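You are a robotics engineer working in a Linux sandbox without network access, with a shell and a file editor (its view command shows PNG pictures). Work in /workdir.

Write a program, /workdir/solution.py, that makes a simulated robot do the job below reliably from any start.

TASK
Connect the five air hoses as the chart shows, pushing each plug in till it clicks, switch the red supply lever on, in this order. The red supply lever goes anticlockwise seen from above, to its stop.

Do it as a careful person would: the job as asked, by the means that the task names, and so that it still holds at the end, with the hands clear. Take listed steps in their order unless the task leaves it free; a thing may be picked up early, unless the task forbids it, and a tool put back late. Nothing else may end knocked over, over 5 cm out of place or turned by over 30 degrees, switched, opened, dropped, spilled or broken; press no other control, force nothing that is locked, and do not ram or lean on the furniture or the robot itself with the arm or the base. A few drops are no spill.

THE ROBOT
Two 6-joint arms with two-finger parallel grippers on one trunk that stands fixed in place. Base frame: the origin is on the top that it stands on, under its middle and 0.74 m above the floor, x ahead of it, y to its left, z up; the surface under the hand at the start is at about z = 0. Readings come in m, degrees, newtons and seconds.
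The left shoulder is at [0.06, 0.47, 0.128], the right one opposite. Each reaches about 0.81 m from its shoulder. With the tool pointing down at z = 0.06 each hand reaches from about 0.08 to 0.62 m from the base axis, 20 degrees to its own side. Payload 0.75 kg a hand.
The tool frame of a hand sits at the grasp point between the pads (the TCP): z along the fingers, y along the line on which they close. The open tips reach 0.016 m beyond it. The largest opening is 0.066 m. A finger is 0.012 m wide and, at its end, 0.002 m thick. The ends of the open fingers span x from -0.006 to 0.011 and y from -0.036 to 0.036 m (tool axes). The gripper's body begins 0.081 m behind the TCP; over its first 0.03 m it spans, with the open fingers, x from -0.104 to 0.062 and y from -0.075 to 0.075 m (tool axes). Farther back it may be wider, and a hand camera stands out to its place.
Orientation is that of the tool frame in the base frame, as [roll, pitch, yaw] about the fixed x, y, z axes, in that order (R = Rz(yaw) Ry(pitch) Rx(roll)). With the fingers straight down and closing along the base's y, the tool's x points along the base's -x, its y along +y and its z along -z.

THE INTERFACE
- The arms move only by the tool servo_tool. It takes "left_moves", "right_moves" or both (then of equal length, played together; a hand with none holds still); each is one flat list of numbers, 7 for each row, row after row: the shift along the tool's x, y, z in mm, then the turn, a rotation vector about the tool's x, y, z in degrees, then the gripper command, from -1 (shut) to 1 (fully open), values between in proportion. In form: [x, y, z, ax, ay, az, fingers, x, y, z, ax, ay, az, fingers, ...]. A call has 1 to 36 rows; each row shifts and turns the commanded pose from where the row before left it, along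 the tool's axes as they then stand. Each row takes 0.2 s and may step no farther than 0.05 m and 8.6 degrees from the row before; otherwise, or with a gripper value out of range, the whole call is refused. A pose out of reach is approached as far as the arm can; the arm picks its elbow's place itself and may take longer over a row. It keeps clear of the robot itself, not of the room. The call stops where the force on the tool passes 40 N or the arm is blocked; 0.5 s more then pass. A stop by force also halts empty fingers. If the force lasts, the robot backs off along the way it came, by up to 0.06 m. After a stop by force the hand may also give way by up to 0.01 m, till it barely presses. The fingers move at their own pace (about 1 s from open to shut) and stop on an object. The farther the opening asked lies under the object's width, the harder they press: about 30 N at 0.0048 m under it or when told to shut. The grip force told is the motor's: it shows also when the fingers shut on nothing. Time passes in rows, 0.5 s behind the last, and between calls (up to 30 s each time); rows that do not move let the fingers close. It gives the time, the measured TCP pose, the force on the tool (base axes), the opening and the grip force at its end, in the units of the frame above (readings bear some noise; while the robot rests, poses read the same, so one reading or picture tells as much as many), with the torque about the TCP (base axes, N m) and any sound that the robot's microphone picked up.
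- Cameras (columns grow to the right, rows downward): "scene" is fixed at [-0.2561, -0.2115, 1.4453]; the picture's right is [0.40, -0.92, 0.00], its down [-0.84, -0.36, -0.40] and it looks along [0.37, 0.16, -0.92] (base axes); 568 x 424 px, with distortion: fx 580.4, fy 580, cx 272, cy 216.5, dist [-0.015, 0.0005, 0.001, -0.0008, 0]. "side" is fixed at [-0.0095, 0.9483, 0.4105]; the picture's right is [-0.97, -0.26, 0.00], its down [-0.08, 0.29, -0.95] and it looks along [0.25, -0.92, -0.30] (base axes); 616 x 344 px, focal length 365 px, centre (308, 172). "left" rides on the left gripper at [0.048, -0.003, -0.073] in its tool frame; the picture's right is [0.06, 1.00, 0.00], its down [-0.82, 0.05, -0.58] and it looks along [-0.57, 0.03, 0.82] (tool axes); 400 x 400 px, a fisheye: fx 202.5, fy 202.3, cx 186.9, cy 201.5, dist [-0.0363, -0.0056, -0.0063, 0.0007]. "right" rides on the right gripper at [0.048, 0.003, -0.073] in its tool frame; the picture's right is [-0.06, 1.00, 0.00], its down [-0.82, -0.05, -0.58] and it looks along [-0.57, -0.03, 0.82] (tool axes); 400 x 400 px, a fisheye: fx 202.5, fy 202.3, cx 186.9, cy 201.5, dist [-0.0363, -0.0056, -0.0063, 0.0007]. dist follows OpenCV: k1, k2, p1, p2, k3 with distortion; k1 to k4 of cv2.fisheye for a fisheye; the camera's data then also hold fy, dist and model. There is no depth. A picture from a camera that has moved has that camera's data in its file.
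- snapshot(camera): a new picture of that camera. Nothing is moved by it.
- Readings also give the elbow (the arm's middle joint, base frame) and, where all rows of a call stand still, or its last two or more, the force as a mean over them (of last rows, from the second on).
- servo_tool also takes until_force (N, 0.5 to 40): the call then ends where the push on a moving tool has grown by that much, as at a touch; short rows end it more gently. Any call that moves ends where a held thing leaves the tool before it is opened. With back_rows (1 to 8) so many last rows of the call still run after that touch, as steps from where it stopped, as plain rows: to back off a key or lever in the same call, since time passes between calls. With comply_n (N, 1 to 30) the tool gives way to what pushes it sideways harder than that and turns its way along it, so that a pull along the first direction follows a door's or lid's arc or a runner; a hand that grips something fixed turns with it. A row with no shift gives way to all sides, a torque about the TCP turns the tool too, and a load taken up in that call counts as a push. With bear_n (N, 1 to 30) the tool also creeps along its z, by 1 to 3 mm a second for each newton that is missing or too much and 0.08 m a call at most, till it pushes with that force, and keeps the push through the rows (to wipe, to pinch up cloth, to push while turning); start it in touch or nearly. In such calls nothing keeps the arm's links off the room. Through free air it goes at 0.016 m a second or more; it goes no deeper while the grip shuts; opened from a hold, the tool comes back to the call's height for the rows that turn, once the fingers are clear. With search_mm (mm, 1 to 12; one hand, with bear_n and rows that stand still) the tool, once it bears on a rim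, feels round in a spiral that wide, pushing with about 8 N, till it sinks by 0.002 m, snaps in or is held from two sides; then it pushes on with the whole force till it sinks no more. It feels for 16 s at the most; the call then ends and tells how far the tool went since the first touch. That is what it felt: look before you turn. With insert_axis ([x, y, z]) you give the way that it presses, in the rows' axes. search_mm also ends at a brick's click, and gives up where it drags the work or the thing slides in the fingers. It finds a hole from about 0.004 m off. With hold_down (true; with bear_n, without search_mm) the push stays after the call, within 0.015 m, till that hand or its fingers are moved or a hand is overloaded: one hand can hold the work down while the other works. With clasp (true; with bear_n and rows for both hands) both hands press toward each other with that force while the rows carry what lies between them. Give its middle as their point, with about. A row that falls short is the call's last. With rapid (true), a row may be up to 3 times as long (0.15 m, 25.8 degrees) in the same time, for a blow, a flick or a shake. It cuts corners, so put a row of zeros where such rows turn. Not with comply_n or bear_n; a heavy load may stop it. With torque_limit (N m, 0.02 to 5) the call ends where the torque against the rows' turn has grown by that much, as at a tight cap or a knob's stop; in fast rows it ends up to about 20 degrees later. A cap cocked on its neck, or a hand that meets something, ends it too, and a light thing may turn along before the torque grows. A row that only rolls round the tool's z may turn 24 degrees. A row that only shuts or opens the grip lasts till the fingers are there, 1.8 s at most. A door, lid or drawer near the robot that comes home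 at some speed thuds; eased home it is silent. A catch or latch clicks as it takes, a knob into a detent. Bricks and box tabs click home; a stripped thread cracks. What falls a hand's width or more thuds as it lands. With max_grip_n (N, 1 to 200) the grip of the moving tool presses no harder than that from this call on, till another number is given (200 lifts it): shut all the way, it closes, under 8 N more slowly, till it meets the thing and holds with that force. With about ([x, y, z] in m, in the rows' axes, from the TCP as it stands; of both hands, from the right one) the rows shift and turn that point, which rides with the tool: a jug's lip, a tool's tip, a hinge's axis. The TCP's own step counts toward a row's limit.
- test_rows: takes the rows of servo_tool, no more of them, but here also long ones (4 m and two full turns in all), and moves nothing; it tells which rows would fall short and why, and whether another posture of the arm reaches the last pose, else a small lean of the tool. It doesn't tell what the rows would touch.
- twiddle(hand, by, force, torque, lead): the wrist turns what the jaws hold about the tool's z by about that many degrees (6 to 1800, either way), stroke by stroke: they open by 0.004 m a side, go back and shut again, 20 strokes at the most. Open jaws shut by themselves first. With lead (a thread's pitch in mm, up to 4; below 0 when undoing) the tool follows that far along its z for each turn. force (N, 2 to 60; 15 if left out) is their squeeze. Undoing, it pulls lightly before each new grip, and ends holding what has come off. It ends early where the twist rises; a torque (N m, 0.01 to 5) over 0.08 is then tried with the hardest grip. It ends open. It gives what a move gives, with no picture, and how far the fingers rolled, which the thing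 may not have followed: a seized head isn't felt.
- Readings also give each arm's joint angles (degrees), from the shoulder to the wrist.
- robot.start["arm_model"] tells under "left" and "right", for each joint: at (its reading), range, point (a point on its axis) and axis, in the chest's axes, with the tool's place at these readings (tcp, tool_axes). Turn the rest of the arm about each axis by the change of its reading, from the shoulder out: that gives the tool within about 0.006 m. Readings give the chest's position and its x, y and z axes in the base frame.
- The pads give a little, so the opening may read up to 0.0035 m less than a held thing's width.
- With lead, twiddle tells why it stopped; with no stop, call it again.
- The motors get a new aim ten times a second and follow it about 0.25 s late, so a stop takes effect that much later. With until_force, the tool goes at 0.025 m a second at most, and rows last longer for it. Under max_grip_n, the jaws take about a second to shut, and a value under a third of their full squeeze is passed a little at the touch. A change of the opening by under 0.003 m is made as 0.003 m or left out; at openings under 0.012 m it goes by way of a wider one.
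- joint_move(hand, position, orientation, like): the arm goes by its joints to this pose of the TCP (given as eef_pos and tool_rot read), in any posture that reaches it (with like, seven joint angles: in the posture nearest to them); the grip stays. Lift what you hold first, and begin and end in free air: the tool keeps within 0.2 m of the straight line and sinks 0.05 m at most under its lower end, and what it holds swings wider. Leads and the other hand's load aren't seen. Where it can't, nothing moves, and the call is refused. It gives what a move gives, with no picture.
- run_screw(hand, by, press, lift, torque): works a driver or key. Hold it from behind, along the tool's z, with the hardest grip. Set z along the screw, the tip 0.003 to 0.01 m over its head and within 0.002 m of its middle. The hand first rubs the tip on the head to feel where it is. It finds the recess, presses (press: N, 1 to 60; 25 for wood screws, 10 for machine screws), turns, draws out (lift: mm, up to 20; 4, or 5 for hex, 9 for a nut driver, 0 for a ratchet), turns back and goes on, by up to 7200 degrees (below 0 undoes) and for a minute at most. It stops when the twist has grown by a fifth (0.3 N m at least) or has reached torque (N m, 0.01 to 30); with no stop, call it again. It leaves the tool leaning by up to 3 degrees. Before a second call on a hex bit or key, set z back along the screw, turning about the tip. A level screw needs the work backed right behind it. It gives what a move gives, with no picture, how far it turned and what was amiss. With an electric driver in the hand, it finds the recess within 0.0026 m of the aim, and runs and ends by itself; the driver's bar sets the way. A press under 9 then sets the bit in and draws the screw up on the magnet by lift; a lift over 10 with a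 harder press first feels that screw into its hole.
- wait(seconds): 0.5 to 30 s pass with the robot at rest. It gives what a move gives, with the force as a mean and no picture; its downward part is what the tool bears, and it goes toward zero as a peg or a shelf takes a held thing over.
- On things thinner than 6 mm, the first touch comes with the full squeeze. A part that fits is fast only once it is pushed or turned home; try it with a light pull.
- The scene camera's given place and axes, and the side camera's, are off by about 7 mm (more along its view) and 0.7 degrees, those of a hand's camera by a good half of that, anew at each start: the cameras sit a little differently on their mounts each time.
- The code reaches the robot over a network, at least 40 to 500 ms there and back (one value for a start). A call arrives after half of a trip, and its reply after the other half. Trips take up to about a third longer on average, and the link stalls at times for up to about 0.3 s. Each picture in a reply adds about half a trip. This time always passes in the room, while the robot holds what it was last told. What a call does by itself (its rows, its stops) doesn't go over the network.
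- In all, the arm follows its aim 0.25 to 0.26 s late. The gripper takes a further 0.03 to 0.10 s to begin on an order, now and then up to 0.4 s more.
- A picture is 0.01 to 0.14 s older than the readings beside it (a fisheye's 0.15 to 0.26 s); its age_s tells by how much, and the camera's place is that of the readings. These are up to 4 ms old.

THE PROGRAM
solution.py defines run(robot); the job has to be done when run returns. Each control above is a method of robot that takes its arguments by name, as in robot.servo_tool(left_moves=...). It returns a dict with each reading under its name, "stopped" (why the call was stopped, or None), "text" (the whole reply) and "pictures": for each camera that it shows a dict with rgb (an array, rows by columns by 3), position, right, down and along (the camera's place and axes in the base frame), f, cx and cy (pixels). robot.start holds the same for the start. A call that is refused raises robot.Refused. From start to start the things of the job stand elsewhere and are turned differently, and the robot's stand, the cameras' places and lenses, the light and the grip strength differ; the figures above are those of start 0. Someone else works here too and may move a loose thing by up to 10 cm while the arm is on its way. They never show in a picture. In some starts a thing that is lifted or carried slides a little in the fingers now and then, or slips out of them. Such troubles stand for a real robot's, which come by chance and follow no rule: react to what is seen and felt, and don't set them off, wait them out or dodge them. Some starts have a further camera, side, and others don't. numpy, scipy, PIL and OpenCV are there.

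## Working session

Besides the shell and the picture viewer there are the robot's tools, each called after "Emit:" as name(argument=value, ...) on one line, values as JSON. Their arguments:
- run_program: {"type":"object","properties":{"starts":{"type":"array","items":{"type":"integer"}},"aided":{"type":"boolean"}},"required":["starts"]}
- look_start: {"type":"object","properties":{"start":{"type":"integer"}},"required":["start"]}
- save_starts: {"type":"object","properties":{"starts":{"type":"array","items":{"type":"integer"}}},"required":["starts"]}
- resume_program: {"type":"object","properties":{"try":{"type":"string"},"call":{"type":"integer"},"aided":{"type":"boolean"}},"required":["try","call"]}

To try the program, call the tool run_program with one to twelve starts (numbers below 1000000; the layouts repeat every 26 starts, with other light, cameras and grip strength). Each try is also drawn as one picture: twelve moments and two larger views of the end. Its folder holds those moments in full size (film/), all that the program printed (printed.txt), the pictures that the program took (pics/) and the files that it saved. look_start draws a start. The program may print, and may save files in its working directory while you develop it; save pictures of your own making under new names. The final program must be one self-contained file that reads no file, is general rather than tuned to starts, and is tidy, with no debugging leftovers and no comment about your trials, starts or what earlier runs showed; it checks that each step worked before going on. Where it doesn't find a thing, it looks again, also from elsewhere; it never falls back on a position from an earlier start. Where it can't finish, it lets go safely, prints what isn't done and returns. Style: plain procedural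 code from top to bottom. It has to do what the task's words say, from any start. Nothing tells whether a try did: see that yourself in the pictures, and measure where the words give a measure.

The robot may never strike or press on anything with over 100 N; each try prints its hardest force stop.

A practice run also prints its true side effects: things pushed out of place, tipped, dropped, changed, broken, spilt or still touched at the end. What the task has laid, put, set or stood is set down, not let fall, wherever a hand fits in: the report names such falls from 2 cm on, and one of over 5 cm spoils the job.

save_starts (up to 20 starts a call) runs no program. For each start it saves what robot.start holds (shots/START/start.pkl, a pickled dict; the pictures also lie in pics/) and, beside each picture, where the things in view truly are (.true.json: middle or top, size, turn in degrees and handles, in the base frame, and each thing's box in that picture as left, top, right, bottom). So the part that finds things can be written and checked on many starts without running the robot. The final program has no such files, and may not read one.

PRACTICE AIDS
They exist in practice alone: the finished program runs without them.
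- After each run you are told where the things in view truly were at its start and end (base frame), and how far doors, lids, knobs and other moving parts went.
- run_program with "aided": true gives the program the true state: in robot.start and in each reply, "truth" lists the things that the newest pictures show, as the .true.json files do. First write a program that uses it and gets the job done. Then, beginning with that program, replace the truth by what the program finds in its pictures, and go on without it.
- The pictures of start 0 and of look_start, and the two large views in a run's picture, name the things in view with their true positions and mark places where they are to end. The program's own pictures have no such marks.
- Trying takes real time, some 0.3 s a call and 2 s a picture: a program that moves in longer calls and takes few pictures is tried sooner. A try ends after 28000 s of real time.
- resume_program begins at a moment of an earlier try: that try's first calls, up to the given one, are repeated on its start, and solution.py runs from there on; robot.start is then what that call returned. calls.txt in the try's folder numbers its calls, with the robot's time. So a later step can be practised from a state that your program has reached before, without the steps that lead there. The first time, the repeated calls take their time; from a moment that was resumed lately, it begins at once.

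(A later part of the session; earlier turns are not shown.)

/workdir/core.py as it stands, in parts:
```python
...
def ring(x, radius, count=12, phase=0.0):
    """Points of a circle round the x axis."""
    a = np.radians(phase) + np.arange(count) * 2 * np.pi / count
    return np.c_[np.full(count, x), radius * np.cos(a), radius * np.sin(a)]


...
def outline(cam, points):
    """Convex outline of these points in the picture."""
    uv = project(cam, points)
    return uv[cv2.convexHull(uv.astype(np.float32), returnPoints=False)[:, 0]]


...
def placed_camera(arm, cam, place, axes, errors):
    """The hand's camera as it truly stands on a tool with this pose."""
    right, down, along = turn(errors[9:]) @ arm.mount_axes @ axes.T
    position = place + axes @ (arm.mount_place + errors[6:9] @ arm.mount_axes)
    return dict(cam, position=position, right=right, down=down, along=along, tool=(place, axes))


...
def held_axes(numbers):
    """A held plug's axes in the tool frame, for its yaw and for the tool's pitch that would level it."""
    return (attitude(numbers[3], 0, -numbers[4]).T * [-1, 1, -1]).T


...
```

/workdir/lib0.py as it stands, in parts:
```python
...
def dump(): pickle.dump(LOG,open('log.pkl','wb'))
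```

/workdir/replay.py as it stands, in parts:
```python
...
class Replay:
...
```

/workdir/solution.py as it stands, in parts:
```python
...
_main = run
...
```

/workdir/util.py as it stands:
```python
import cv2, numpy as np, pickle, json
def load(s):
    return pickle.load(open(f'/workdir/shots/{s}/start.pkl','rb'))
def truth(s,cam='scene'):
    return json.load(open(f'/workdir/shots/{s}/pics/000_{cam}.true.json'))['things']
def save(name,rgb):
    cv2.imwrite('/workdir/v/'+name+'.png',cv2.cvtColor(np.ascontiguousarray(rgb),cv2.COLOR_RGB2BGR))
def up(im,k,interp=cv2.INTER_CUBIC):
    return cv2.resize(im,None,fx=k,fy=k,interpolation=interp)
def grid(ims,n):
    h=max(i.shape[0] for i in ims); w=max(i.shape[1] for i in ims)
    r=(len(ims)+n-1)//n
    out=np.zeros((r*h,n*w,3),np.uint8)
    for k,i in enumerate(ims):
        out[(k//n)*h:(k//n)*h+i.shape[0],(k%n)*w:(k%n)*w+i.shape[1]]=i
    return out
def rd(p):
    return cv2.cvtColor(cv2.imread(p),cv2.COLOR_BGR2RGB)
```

Emit:
run_program(starts=[0,5], aided=true)

```text
start 0: the program ran to its end; ended at 571 s after 366 calls; force stops 7, the hardest at 63 N; side effects: none; picture: runs/010_start0/film.png
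truly, at the start (base frame, m): green air hose middle [0.302, 0.149, 0.003]; green hose plug middle [0.281, 0.33, 0.008], turned 100.0 degrees; green hose plug middle [0.316, -0.033, 0.008], turned -90.0 degrees; blue air hose middle [0.259, -0.111, 0.007]; blue hose plug middle [0.277, 0.071, 0.008], turned 177.0 degrees; blue hose plug middle [0.215, -0.289, 0.008], turned -14.0 degrees; yellow air hose middle [0.125, 0.202, 0.003]; yellow hose plug middle [0.167, 0.38, 0.008], turned 33.0 degrees; yellow hose plug middle [0.083, 0.023, 0.008], turned 47.0 degrees; red air hose middle [0.266, 0.301, 0.003]; red hose plug middle [0.271, 0.484, 0.008], turned 57.0 degrees; red hose plug middle [0.261, 0.119, 0.008], turned 42.0 degrees; black air hose middle [0.265, -0.135, 0.003]; black hose plug middle [0.25, 0.046, 0.008], turned 128.0 degrees; black hose plug middle [0.284, -0.315, 0.008], turned 79.0 degrees; red supply lever middle [0.419, 0.155, 0.09], turned to 0.0 degrees (shut 0.0, open 90.0)
truly, at the end (base frame, m): green air hose middle [0.253, 0.208, 0.017]; green hose plug middle [0.355, 0.264, 0.044], turned 92.0 degrees; green hose plug middle [0.343, 0.139, 0.008], turned 102.0 degrees; blue air hose middle [0.283, 0.057, 0.03]; blue hose plug middle [0.362, 0.144, 0.045], turned -90.0 degrees; blue hose plug middle [0.362, 0.027, 0.045], turned 90.0 degrees; yellow air hose middle [0.227, 0.173, 0.017]; yellow hose plug middle [0.139, 0.33, 0.008], turned -147.0 degrees; yellow hose plug middle [0.362, 0.074, 0.045], turned 90.0 degrees; red air hose middle [0.254, 0.304, 0.003]; red hose plug middle [0.262, 0.487, 0.008], turned 49.0 degrees; red hose plug middle [0.26, 0.122, 0.008], turned 23.0 degrees; black air hose middle [0.271, -0.128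, 0.019]; black hose plug middle [0.248, 0.051, 0.008], turned -177.0 degrees; black hose plug middle [0.362, -0.253, 0.045], turned 92.0 degrees; red supply lever middle [0.419, 0.155, 0.09], turned to 0.0 degrees (shut 0.0, open 90.0)
truly, parts that move: red supply lever turns from 0 (shut) to 90 (open) degrees: 0 at the start, 0 to 0 on the way, 0 at the end
 [100.   0.  20.] 0.038 cost 0.9 clutter 0.1
   down [ 0.0313 -0.0004  0.0017] gap 0.0006 [ 6.2  2.3 19. ]
   width 0.0 depth 0.0123
red [([0.259, 0.13], -78), ([0.262, 0.478], 92)]
 grasp left MAIN 4 [0.263 0.479 0.008] [91.  0. 10.] 0.038 cost 0.0 clutter 0.0
   down [0.0091 0.0108 0.0012] gap 0.0003 [-4.6 -0.8 28. ]
   width 0.0299 depth 0.0077
red [([0.262, 0.478], 95), ([0.259, 0.129], -78)]
 grasp left MAIN 4 [0.263 0.479 0.008] [93.  0. 10.] 0.038 cost 0.1 clutter 0.1
   down [ 0.0011 -0.0001  0.0004] gap 0.0005 [-4.5 -1.4 21.9]
   width 0.0225 depth 0.0090
red [([0.261, 0.478], 93), ([0.259, 0.129], -77)]
 grasp left MAIN 4 [0.261 0.48  0.008] [93.  0. 10.] 0.038 cost 0.0 clutter 0.0
   down [ 0.0008 -0.0009  0.0005] gap 0.0005 [-2.3 -0.8 19.8]
   width 0.0338 depth 0.0092
black [([0.288, -0.305], -91), ([0.252, 0.041], 88)]
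 grasp right CYLINDER B [ 0.289 -0.305  0.008] [-90.   0.  10.] 0.038 cost 0.3 clutter 0.3
   down [0.0013 0.0002 0.0015] gap 0.0013 [-0.5 -0.4 17.1]
   width 0.017 depth 0.0091
   lifted [ 2.1 -0.3 11.4] [ 0.1 12.7] misfit 0.10
   TRUTH est-true rel rail [-0.7  1.4 -0.8] dir est [ 0.01 -1.   -0.04] true [ 0. -1.  0.]
   line [ 2.4  2.6 -6.6] [0. 0. 4.]
   line [ 0.4  0.6 -0.1] [ 2.2  2.3 -1.9]
   held [ 2.  -0.2 11. ] [ 0.4 11.8] misfit 0.12 mouth [0.3 0.5 0.4]
   TRUTH est-true rel rail [ 1.5  1.9 -0.9] dir est [1.   0.02 0.02] true [1.   0.   0.07]
   line [ 0.  -0.6 -1.3] [ 2.2  2.3 -1.9]
   line [0.6 1.1 1.1] [ 2.2  1.8 -3.1]
   line [-0.5 -1.  -0.8] [ 2.7  2.8 -2.1]
   line [0.6 0.8 0.6] [ 2.3  1.9 -2.8]
   press 9.0 0 [ 5.7  0.5 -1.7] [-10.4  -6.1  -0.4]  True
   press 5.7 3 [ 5.7  0.6 -1.7] [-6.3 -2.4 -2.1]  True
   press 5.7 6 [ 6.   0.5 -1.6] [-9.6 -3.1 -3.5]  True
   press 6.0 9 [ 6.4  0.6 -1.5] [-11.7  -2.2  -2.2]  True
   press 6.4 12 [10.2  0.4 -0.8] [-9.7  1.4 -4.8]  True
   press 10.2 15 [11.8  0.6 -1. ] [-18.3  -4.5  -2.7]  True
   press 11.8 18 [12.5  0.8 -1. ] [-20.8  -2.6  -2.5]  True
   press 12.5 21 [17.   0.5 -0.7] [-20.   -2.2  -3.9] snap True
 seated True
black []
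 no grasp
green [-72.  95.  44.] [1. 0. 0.]
green [-83.8 -31.7   8. ] [0.98 0.22 0.  ]
blue [-65. -25.  45.] [1. 0. 0.]
blue [ -65. -142.   45.] [1. 0. 0.]
yellow [-276.5  153.8    8. ] [-0.43  0.9   0.  ]
yellow [-65. -95.  45.] [1. 0. 0.]
red [-156.4  310.     8. ] [-0.07  1.    0.  ]
red [-160.8  -39.2    8. ] [ 0.22 -0.97  0.  ]
black [-170.7 -126.     8. ] [-0.04  1.    0.  ]
black [ -65. -422.   45.] [1. 0. 0.]
cpu 14 wall 988 calls 367

start 5: the program ran to its end; ended at 689 s after 437 calls; force stops 8, the hardest at 68 N; side effects: none; picture: runs/010_start5/film.png
truly, at the start (base frame, m): green air hose middle [0.303, 0.268, 0.003]; green hose plug middle [0.281, 0.45, 0.008], turned 136.0 degrees; green hose plug middle [0.324, 0.087, 0.008], turned 135.0 degrees; blue air hose middle [0.122, -0.114, 0.003]; blue hose plug middle [0.123, 0.069, 0.008], turned 66.0 degrees; blue hose plug middle [0.12, -0.297, 0.008], turned 36.0 degrees; yellow air hose middle [0.166, 0.13, 0.003]; yellow hose plug middle [0.182, 0.312, 0.008], turned 41.0 degrees; yellow hose plug middle [0.15, -0.052, 0.008], turned 55.0 degrees; red air hose middle [0.301, 0.184, 0.004]; red hose plug middle [0.305, 0.367, 0.008], turned 90.0 degrees; red hose plug middle [0.297, 0.001, 0.008], turned 46.0 degrees; black air hose middle [0.324, -0.205, 0.003]; black hose plug middle [0.341, -0.023, 0.008], turned 90.0 degrees; black hose plug middle [0.306, -0.387, 0.008], turned 32.0 degrees; red supply lever middle [0.419, 0.155, 0.09], turned to 0.0 degrees (shut 0.0, open 90.0)
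truly, at the end (base frame, m): green air hose middle [0.283, 0.147, 0.017]; green hose plug middle [0.362, 0.194, 0.045], turned 90.0 degrees; green hose plug middle [0.363, 0.023, 0.008], turned -62.0 degrees; blue air hose middle [0.218, 0.129, 0.006]; blue hose plug middle [0.064, 0.221, 0.008], turned -116.0 degrees; blue hose plug middle [0.347, 0.014, 0.008], turned 79.0 degrees; yellow air hose middle [0.275, 0.199, 0.025]; yellow hose plug middle [0.356, 0.309, 0.045], turned 102.0 degrees; yellow hose plug middle [0.352, 0.068, 0.01], turned -126.0 degrees; red air hose middle [0.272, 0.06, 0.009]; red hose plug middle [0.325, -0.012, 0.009], turned -76.0 degrees; red hose plug middle [0.302, 0.004, 0.008], turned -9.0 degrees; black air hose middle [0.265, -0.152, 0.014]; black hose plug middle [0.341, -0.023, 0.008], turned 121.0 degrees; black hose plug middle [0.355, -0.252, 0.045], turned 71.0 degrees; red supply lever middle [0.419, 0.155, 0.09], turned to 0.0 degrees (shut 0.0, open 90.0)
truly, parts that move: red supply lever turns from 0 (shut) to 90 (open) degrees: 0 at the start, 0 to 0 on the way, 0 at the end
9 -2.8  0.5] [-5.1  3.4 -0.4]  True
   press 4.0 6 [ 1.  -2.7  0.5] [-8.6  4.9 -1.3]  True
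   line [ 0.6 -1.1 -0.1] [-27.6 -14.2  -2.2]
   line [ 0.7 -0.3 -1. ] [-27.1 -15.2  -2.3]
   line [0.2 0.5 0.4] [-26.4 -15.5  -3.2]
   press 9.0 0 [ 0.9 -3.2 -0.8] [-8.7 14.3 -2.2]  True
   press 4.0 3 [ 1.  -3.3 -0.8] [-2.6 -2.7  2.5]  True
   press 4.0 6 [ 1.2 -3.7 -2.4] [ -1.4 -10.8   3.1]  True
 seated False
red []
 no grasp
black [([0.303, -0.376], -94), ([0.311, 0.004], 113)]
 grasp right CYLINDER B [ 0.306 -0.377  0.008] [-89.   0.  10.] 0.038 cost 0.7 clutter 0.7
   down [ 0.0068 -0.0027  0.0011] gap 0.0006 [-1.6 -1.2 19.3]
   width 0.017 depth 0.0087
   lifted [ 4.2  0.1 11.2] [-1.2 12.7] misfit 0.08
   TRUTH est-true rel rail [ 3.8 -0.7 -1.2] dir est [-0.05 -1.   -0.05] true [-0.04 -1.    0.  ]
   line [-14.9  13.8  -2.1] [0. 0. 4.]
   line [-7.3  7.8 -0.6] [-7.2  7.2  2.1]
   line [-0.9  0.7 -0.8] [-13.8  14.2   1.6]
   held [ 4.   0.2 11.2] [-0.8 12.4] misfit 0.19 mouth [0.9 0.4 1.4]
   TRUTH est-true rel rail [ 4.   0.9 -1.1] dir est [ 1.   -0.04  0.02] true [ 1.   -0.04  0.07]
   line [-1.6  1.3  0.3] [-13.8  14.2   1.6]
   line [ 0.1 -1.  -0.4] [-15.2  15.4   1.9]
   line [-0.   0.1  0.4] [-15.2  14.5   1.5]
   press 9.0 0 [ 4.7  0.1 -2.4] [-8.2 -5.2 -1.9]  True
   press 4.7 3 [ 4.7 -0.  -2.4] [-0.7  2.3 -1. ]  True
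   press 4.7 6 [ 4.8  0.  -2.4] [-5.3  1.9 -3. ]  True
   press 4.8 9 [ 4.9 -0.2 -2.5] [-5.8  2.7 -2.6]  True
   press 4.9 12 [ 5.  -0.3 -2.5] [-12.7  -1.4  -3.5]  True
   press 5.0 15 [ 7.3 -1.  -2.1] [-11.7   0.2  -5.4]  True
   press 7.3 18 [11.9 -1.2 -0.1] [-13.7  -1.2  -5.3]  True
   press 11.9 21 [12.7 -1.2 -0.2] [-25.6  -5.   -0.5]  True
   press 12.7 24 [12.8 -1.1 -0.2] [-27.1  -4.7  -3.3]  True
   press 12.8 27 [13.  -1.1 -0.2] [-31.3  -6.4   1.3]  True
   press 13.0 30 [13.1 -1.3 -0.1] [-33.1  -5.4   1.2]  True
 seated False
black [([0.352, -0.248], -3), ([0.328, -0.025], 30), ([0.306, 0.085], 135)]
 no grasp close
black [([0.352, -0.248], 0)]
 no grasp close
green [-65.  25.  45.] [1. 0. 0.]
green [ -59.8 -139.     8. ] [ 0.48 -0.88  0.  ]
blue [-348.3   47.7    8. ] [-0.84  0.54  0.  ]
blue [ -75.8 -148.     8. ] [ 0.48 -0.88  0.  ]
yellow [-71.  139.7  44.7] [1.   0.04 0.04]
yellow [-74.4 -98.3  11.2] [ 0.93 -0.33 -0.15]
red [-101.8 -182.8    9. ] [0.97 0.22 0.  ]
red [-118.1 -172.9    8.4] [ 0.13  0.99 -0.04]
black [ -84.6 -196.5    8. ] [0.83 0.56 0.  ]
black [ -72.  -421.    44.7] [1.   0.   0.04]
cpu 16 wall 1329 calls 438
```

```bash
cd /workdir && grep -v "^   line" runs/010_start0/printed.txt | cut -c1-130 | head -120; grep -n -i "stop" runs/010_start0/calls.txt | cut -c1-220 | head
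```

```text
green [([0.281, 0.323], 97), ([0.318, -0.022], -91)]
 grasp left SUPPLY P1 [ 0.319 -0.024  0.008] [-88.   0.  10.] 0.038 cost 0.4 clutter 0.4
   down [ 0.0008 -0.0007  0.0003] gap 0.0002 [ 0.9 -1.5 10.5]
   width 0.017 depth 0.0085
   lifted [ 4.   0.1 10.4] [-0.8 14. ] misfit 0.10
   TRUTH est-true rel rail [ 1.5  0.4 -1.2] dir est [ 0.01 -1.   -0.1 ] true [ 0.   -1.   -0.04]
   held [ 2.7  0.3 13.4] [-1.5 10.1] misfit 0.29 mouth [0.1 0.1 0.2]
   TRUTH est-true rel rail [ 3.3  1.1 -1.6] dir est [ 1.   -0.01  0.07] true [0.94 0.   0.34]
   press 9.0 0 [ 5.3 -1.2 -0.2] [-9.8  7.7  3.6]  True
   press 5.3 3 [ 5.5 -1.3  0.1] [-5.2  2.3  2. ]  True
   press 5.5 6 [ 7.8 -1.2  0.5] [-5.8  0.8  3.8]  True
   press 7.8 9 [16.3  3.   3.3] [-6.9  2.8  1.4]  True
   press 16.3 12 [17.1  2.2  1.6] [-20.8   9.1   6.3]  True
   press 17.1 15 [17.3  2.   1.4] [-24.    9.6   6.4]  True
   press 17.3 18 [17.5  1.9  1.1] [-25.4   8.3   7. ]  True
   press 17.5 21 [18.9  1.1 -0.2] [-26.4   5.9   2.9]  True
   press 18.9 24 [18.9  1.2 -0.4] [-32.    9.2   4.1]  True
   press 18.9 27 [19.9  1.1 -1.7] [-34.6  10.8   3.5]  True
   press 19.9 30 [21.   0.9 -2.3] [-35.6   9.5   2.4]  True
   press 9.0 0 [11.3 -1.  -0.2] [-2.6  3.1 -0.2]  True
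   press 11.3 3 [14.9  2.2 -0.2] [-2.   2.8  1.2]  True
   press 14.9 6 [21.9  7.1  1.2] [-5.6  5.2  0.2]  True
   press 21.9 9 [22.1  5.9  0.3] [-15.8   8.6   1.5]  True
   press 22.1 12 [22.1  5.9  0.3] [-17.7   8.4   0.4]  True
   press 22.1 15 [22.1  5.9  0.3] [-17.3   3.8   4.3]  True
   press 22.1 18 [22.1  5.7  0.3] [-20.5   5.3   0.8]  True
   press 22.1 21 [22.1  5.8  0.3] [-23.9   5.9  -0.3]  True
   press 22.1 24 [22.1  5.9  0.3] [-25.    1.9   2.3]  True
   press 22.1 27 [22.1  5.8  0.3] [-27.2   2.7   3.1]  True
   press 22.1 30 [22.1  5.8  0.3] [-32.3   4.6   0.7]  True
   press 9.0 0 [9.  1.1 0.7] [-4.7  4.8 -0.3]  True
   press 9.0 3 [12.4  4.2  1. ] [-4.2  5.6  0.2]  True
   press 12.4 6 [20.9  7.9  4. ] [-5.1  4.2 -0.7]  True
   press 20.9 9 [23.2  7.5  3.6] [-13.8   9.    5.4]  True
   press 23.2 12 [23.3  7.3  3.7] [-18.8   8.    5.5]  True
   press 23.3 15 [23.4  7.3  3.5] [-21.6   9.    6.6]  True
   press 23.4 18 [23.4  7.3  3.6] [-24.2   9.7   4.5]  True
   press 23.4 21 [23.4  7.3  3.6] [-24.6   5.6   7.7]  True
   press 23.4 24 [23.5  7.2  3.6] [-27.9   7.    2.2]  True
   press 23.5 27 [23.5  7.2  3.6] [-30.5   6.    5.4]  True
   press 23.5 30 [23.5  7.3  3.6] [-35.4   8.7   5.1]  True
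   press 9.0 0 [8.8 1.1 1.2] [-4.   4.9 -0.7]  True
   press 8.8 3 [11.9  4.3  1.3] [-3.3  3.7 -0.6]  True
   press 11.9 6 [19.7  8.2  4.8] [-3.7  4.9 -0.9]  True
   press 19.7 9 [23.2  8.6  4.8] [-10.1   5.8   3.8]  True
   press 23.2 12 [23.3  8.5  4.7] [-19.2   9.6   7.3]  True
   press 23.3 15 [23.2  8.6  4.7] [-18.5   6.    9.2]  True
   press 23.2 18 [23.3  8.5  4.7] [-21.3   5.2   6.8]  True
   press 23.3 21 [23.3  8.6  4.7] [-24.1   7.5   6. ]  True
   press 23.3 24 [23.3  8.5  4.7] [-29.1   7.2   7.7]  True
   press 23.3 27 [23.3  8.6  4.7] [-29.8   6.1   6. ]  True
   press 23.3 30 [23.3  8.5  4.7] [-31.5   3.8  10.7]  True
   press 9.0 0 [8.3 0.8 1.5] [-4.7  5.5 -0.8]  True
   press 8.3 3 [11.6  4.   1.5] [-3.5  2.8  1.3]  True
   press 11.6 6 [19.9  7.8  4. ] [-4.1  5.5  0.2]  True
   press 19.9 9 [22.9  8.3  4. ] [-13.4   8.7   1.7]  True
   press 22.9 12 [23.   8.1  3.9] [-19.1   9.4   5.7]  True
   press 23.0 15 [23.   8.2  3.8] [-20.6   7.5   4.7]  True
   press 23.0 18 [23.   8.2  3.8] [-23.5   8.6   4. ]  True
   press 23.0 21 [23.   8.3  3.8] [-24.3   7.2   4. ]  True
   press 23.0 24 [23.   8.3  3.8] [-26.7   6.3   6.1]  True
   press 23.0 27 [23.1  8.3  3.9] [-32.3   8.8   2.6]  True
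   press 23.1 30 [23.1  8.2  3.9] [-32.    3.5   5. ]  True
 seated False
green [([0.282, 0.457], 58)]
 grasp left START 1 [0.284 0.458 0.008] [59.  0. 10.] 0.026 cost 14.7 clutter 13.8
   down [ 0.005  -0.0025  0.0013] gap 0.0008 [ 2.4 -2.6 10.2]
   width 0.017 depth 0.0091
   lifted [-0.4  0.7 14.2] [ 0.5 11. ] misfit 0.31
   TRUTH est-true rel rail [ 2.   4.1 -3.3] dir est [ 0.5   0.87 -0.03] true [0.52 0.85 0.  ]
   held [-0.5  0.5 14.5] [ 0.8 10. ] misfit 0.22 mouth [0.1 0.7 0.2]
   TRUTH est-true rel rail [ 4.5  0.8 -3.7] dir est [1.   0.01 0.02] true [1.   0.   0.04]
   press 9.0 0 [ 4.4 -1.4 -0.8] [-8.4  5.6  0.5]  True
   press 4.4 3 [ 4.4 -1.4 -0.8] [-2.9 -1.5  1.5]  True
   press 4.4 6 [ 4.4 -1.4 -0.8] [-4.9 -1.3  1.3]  True
   press 4.4 9 [ 4.4 -1.4 -0.9] [-7.9 -2.3  3.7]  True
   press 4.4 12 [ 4.4 -1.3 -0.9] [-11.4  -0.5  -0.2]  True
   press 4.4 15 [ 4.4 -1.3 -0.9] [-15.4   0.2  -0.2]  True
   press 4.4 18 [ 4.4 -1.2 -0.9] [-17.4   0.4   0.9]  True
   press 4.4 21 [ 4.4 -1.1 -1. ] [-20.8  -1.7   3.4]  True
   press 4.4 24 [ 4.4 -1.1 -1. ] [-24.4  -0.2   1.4]  True
   press 4.4 27 [ 4.5 -0.9 -1. ] [-27.2   0.9   0.3]  True
   press 4.5 30 [ 5.3 -1.  -0.9] [-30.7   2.    1.2]  True
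   press 9.0 0 [ 6.4 -0.6 -0.3] [-7.1  5.2 -0.2]  True
   press 6.4 3 [ 6.7 -0.2 -0.5] [-1.7 -1.4  0.4]  True
   press 6.7 6 [ 7.2  0.4 -0.5] [-7.1  2.2 -3. ]  True
   press 7.2 9 [ 7.2  0.5 -0.5] [-10.1   2.9  -3. ]  True
   press 7.2 12 [ 7.3  0.6 -0.5] [-9.3 -1.6 -4.3]  True
   press 7.3 15 [ 7.4  0.6 -0.5] [-16.    2.3  -5. ]  True
   press 7.4 18 [ 7.4  0.7 -0.5] [-15.4  -0.1  -4.8]  True
   press 7.4 21 [ 7.4  0.7 -0.5] [-17.7  -2.2  -3.3]  True
   press 7.4 24 [ 7.5  0.9 -0.5] [-21.7   0.   -4.5]  True
   press 7.5 27 [16.4  1.9  2.3] [-12.7  -4.5  -7.8]  True
   press 16.4 30 [17.1  1.9  2.5] [-29.4   3.7  -4.7]  True
 seated False
green [([0.359, 0.266], 2)]
 no grasp
blue [([0.221, -0.279], -103), ([0.277, 0.065], 84)]
 grasp right MAIN 1 [ 0.222 -0.28   0.008] [-103.    0.   10.] 0.038 cost 2.2 clutter 1.8
   down [0.0016 0.0003 0.001 ] gap 0.0009 [-0.9 -1.6 19.5]
   width 0.017 depth 0.0091
   lifted [ 3.5 -0.4 10.6] [-0.6 14.2] misfit 0.08
   TRUTH est-true rel rail [-0.4  2.5 -1.4] dir est [-0.23 -0.97 -0.05] true [-0.26 -0.96  0.04]
   held [-0.6 -0.8  8.8] [-0.1  5.2] misfit 0.30 mouth [-0.1  0.4 -0.2]
   TRUTH est-true rel rail [-1.  -2.8  4.6] dir est [0.99 0.01 0.16] true [ 0.26 -0.62  0.74]
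   press 9.0 0 [7.2 0.5 0.3] [ -8.5 -13.9  -0.8]  True
   press 7.2 3 [7.9 0.4 0.7] [-2.3  0.9  4.8]  True
   press 7.9 6 [10.   0.4  1.3] [-2.2  5.1  5.4]  True
   press 10.0 9 [10.4  0.6  1.4] [-18.7 -17.1   0.7]  True
   press 10.4 12 [14.6  0.3  0.5] [-19.5 -12.8   0.8]  True
   press 14.6 15 [15.4  0.9 -0.2] [-28.2 -22.3   2. ]  True
   press 15.4 18 [21.8  0.9 -1.1] [-30.8 -21.6   0. ] snap True
 seated True
blue [([0.284, 0.137], 117)]
 grasp left SUPPLY P2 [0.285 0.136 0.008] [116.  12.   0.] 0.026 cost 51.5 clutter 48.8
   down [0.0068 0.0005 0.0032] gap 0.0025 [-0.4  3.6 18.9]
   width 0.0168 depth 0.0131
   lifted [-1.5 -0.1 17. ] [ 1.7 -0.1] misfit 0.17
   TRUTH est-true rel rail [-0.1  2.4 -4.2] dir est [-0.46  0.89  0.02] true [-0.45  0.89  0.07]
   held [-1.7  0.2 18.3] [ 0.4 -1.8] misfit 0.10 mouth [-0.  -0.1 -0. ]
```

View /workdir/runs/010_start0/film.png

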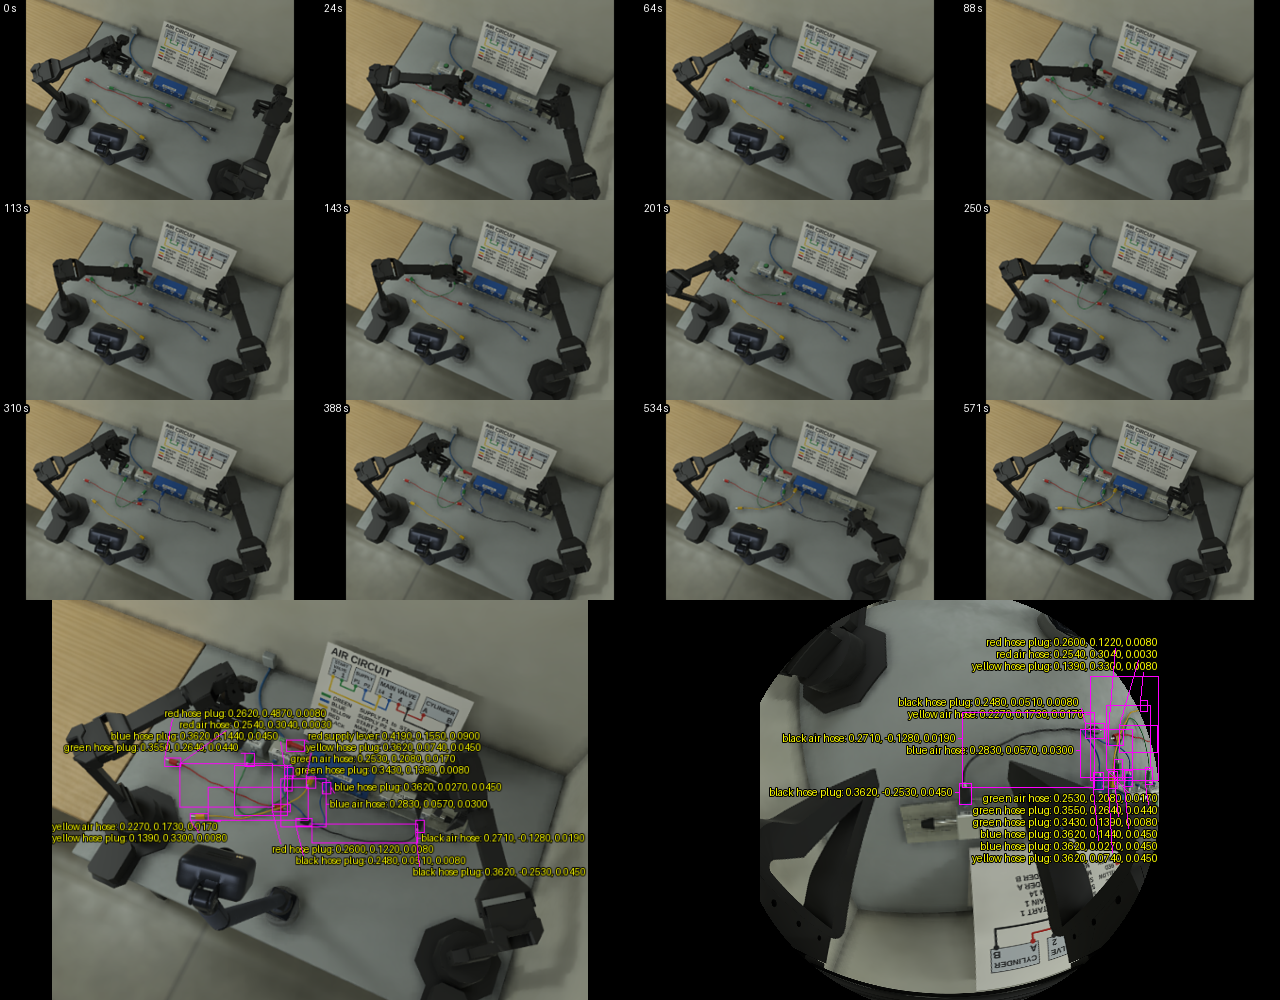

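```bash
cd /workdir && cat > rp.py <<'EOF'
# replay a run with its own solution.py, with hooks
import sys, io, contextlib, importlib.util
from util import *; from replay import *
def module(folder):
    spec=importlib.util.spec_from_file_location('sol',f'/workdir/runs/{folder}/solution.py'); m=importlib.util.module_from_spec(spec); spec.loader.exec_module(m); return m
def go(m,r):
    with contextlib.redirect_stdout(io.StringIO()):
        try: m._main(r)
        except End as e: print(e,file=sys.stderr)
def stops(folder):
    L=pickle.load(open(f'/workdir/runs/{folder}/log.pkl','rb'))
    for i,(n,k,o) in enumerate(L):
        if o.get('stopped') or o.get('heard'):
            h='left' if 'left_moves' in k else 'right'
            print(i,h,o['time'],o[h+'_eef_pos'],o[h+'_tool_rot'],o.get('heard'),str(o['stopped'])[:110])
EOF
cat > t12.py <<'EOF'
from rp import *
import copy
out=[]
for f in sys.argv[1:]:
    stops(f)
    m=module(f); r=Replay(f); orig=m.see_held_plug
    def hook(arm,cam,held):
        before=held.numbers.copy(); ok=orig(arm,cam,held)
        out.append(dict(f=f,i=r.i,arm=copy.deepcopy(arm),cam={k:v for k,v in cam.items() if k not in('maps','free')},colour=held.colour,before=before,after=held.numbers.copy(),truth=r.truth,port=held.grasp.port,angles=held.grasp.angles,misfit=held.misfit))
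        return ok
    m.see_held_plug=hook; go(m,r)
pickle.dump(out,open('held.pkl','wb'))
import core as m
ims=[]
for h in out:
    c=m.placed_camera(h['arm'],h['cam'],np.zeros(3),np.eye(3),h['arm'].errors); n=h['after']
    x0,y0=int(c['cx'])-55,95
    im=up(h['cam']['rgb'][y0:y0+170,x0:x0+120],2); im=np.clip(im*1.25,0,255).astype(np.uint8)
    for pts in (np.vstack([m.ring(x,m.BODY_RADIUS,6) for x in (-0.013,0.013)]),np.vstack([m.ring(x,0.003) for x in (0.013,0.029)])):
        o=(m.outline(c,n[:3]+pts@m.held_axes(n).T)-[x0,y0]+0.5)*2-0.5
        cv2.polylines(im,[(o*16).astype(np.int32)],True,(255,255,255),1,cv2.LINE_AA,4)
    cv2.putText(im,'%s %d w%.1f'%(h['f'][-2:],h['i'],h['arm'].width*1000),(2,14),0,0.5,(255,255,0),1)
    ims.append(im)
save('a',grid(ims[:24],8))
EOF
python3 t12.py 010_start0 010_start5
```

```text
126 left 191.5 [0.3598, 0.1973, 0.0614] [179.3, 14.8, -176.3] None stopped in row 1 (left hand): the force on the tool passed its limit at 46 N (the readings are from after the 
173 left 263.2 [0.3416, 0.2598, 0.0598] [-179.6, 17.5, -179.7] None stopped in row 4 (left hand): the force on the tool passed its limit at 40 N (the readings are from after the 
200 right 304.3 [0.3607, 0.0245, 0.0498] [178.5, 5.0, 179.6] snap None
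201 right 305.2 [0.3686, 0.0231, 0.0501] [177.9, 5.8, 179.0] None stopped in row 1 (right hand): the force on the tool passed its limit at 40 N (the readings are from after the
238 left 365.4 [0.3556, 0.1418, 0.0601] [179.6, 1.2, 179.2] snap None
250 left 382.7 [0.1937, 0.3744, 0.0192] [172.3, 10.8, -108.9] None stopped in row 1 (left hand): the force on the tool passed its limit at 61 N (the readings are from after the 
285 left 443.2 [0.3521, 0.07, 0.058] [179.9, 14.5, 178.4] snap None
307 left 479.2 [0.2703, 0.4903, 0.0192] [-177.4, 10.5, -87.1] None stopped in row 1 (left hand): the force on the tool passed its limit at 63 N (the readings are from after the 
318 left 497.6 [0.2666, 0.4802, 0.0187] [-179.3, 11.1, -90.0] None stopped in row 1 (left hand): the force on the tool passed its limit at 40 N (the readings are from after the 
329 left 516.1 [0.2654, 0.4794, 0.0187] [-179.3, 10.9, -90.1] None stopped in row 1 (left hand): the force on the tool passed its limit at 40 N (the readings are from after the 
358 right 564.5 [0.357, -0.256, 0.0534] [-178.8, 11.6, -179.3] snap None
114 left 173.6 [0.3569, 0.2718, 0.0615] [-176.0, 14.2, -172.5] None stopped in row 3 (left hand): the force on the tool passed its limit at 40 N (the readings are from after the 
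130 left 199.5 [0.3576, 0.2623, 0.0622] [-177.0, 11.0, -175.7] None stopped in row 3 (left hand): the force on the tool passed its limit at 40 N (the readings are from after the 
166 left 251.3 [0.3552, 0.1937, 0.055] [-176.2, 14.4, -173.7] snap None
174 right 261.0 [0.1878, -0.2674, 0.203] [-179.7, -1.4, 127.6] None stopped in row 12 (right hand): the arm was blocked (upper arm on something outside); the commanded pose is no
176 right 263.1 [0.1882, -0.2732, 0.194] [-179.2, 0.6, 118.6] None stopped in row 4 (right hand): the arm was blocked (upper arm on something outside); the commanded pose is now
177 right 264.6 [0.1838, -0.2793, 0.1616] [-179.6, 2.4, 109.5] None stopped in row 5 (right hand): the arm was blocked (upper arm on something outside); the commanded pose is now
179 right 270.5 [0.1135, -0.2892, 0.0162] [179.3, 8.3, 88.5] None stopped in row 1 (right hand): the force on the tool passed its limit at 41 N (the readings are from after the
182 right 274.8 [0.1239, -0.2886, 0.1235] [178.4, 10.0, 87.9] None stopped in row 5 (right hand): the arm was blocked (upper arm on something outside); the commanded pose is now
214 right 323.7 [0.3477, 0.0317, 0.0533] [174.3, 14.2, 174.1] None stopped in row 4 (right hand): the arm was blocked; the commanded pose is now the measured one
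245 left 376.8 [0.3806, 0.0433, 0.0917] [-177.6, 22.7, 165.8] None stopped in row 3 (left hand): the force on the tool passed its limit at 68 N (the readings are from after the 
246 left 378.7 [0.3788, 0.0397, 0.0916] [-176.4, 23.8, 166.5] None stopped in row 7 (left hand): the force on the tool passed its limit at 57 N (the readings are from after the 
247 left 381.4 [0.3787, 0.0386, 0.0916] [-176.3, 24.6, 166.9] None stopped in row 11 (left hand): the force on the tool passed its limit at 45 N (the readings are from after the
276 left 424.5 [0.343, 0.3095, 0.0587] [-174.8, 20.1, -174.9] None stopped in row 4 (left hand): the force on the tool passed its limit at 40 N (the readings are from after the 
358 left 563.2 [0.3441, -0.0206, 0.0506] [-178.1, 13.2, -175.6] None stopped in row 4 (left hand): the arm was blocked; the commanded pose is now the measured one
421 right 667.6 [0.3439, -0.2489, 0.0605] [177.9, 18.0, 175.5] None stopped in row 5 (right hand): the force on the tool passed its limit at 40 N (the readings are from after the
```

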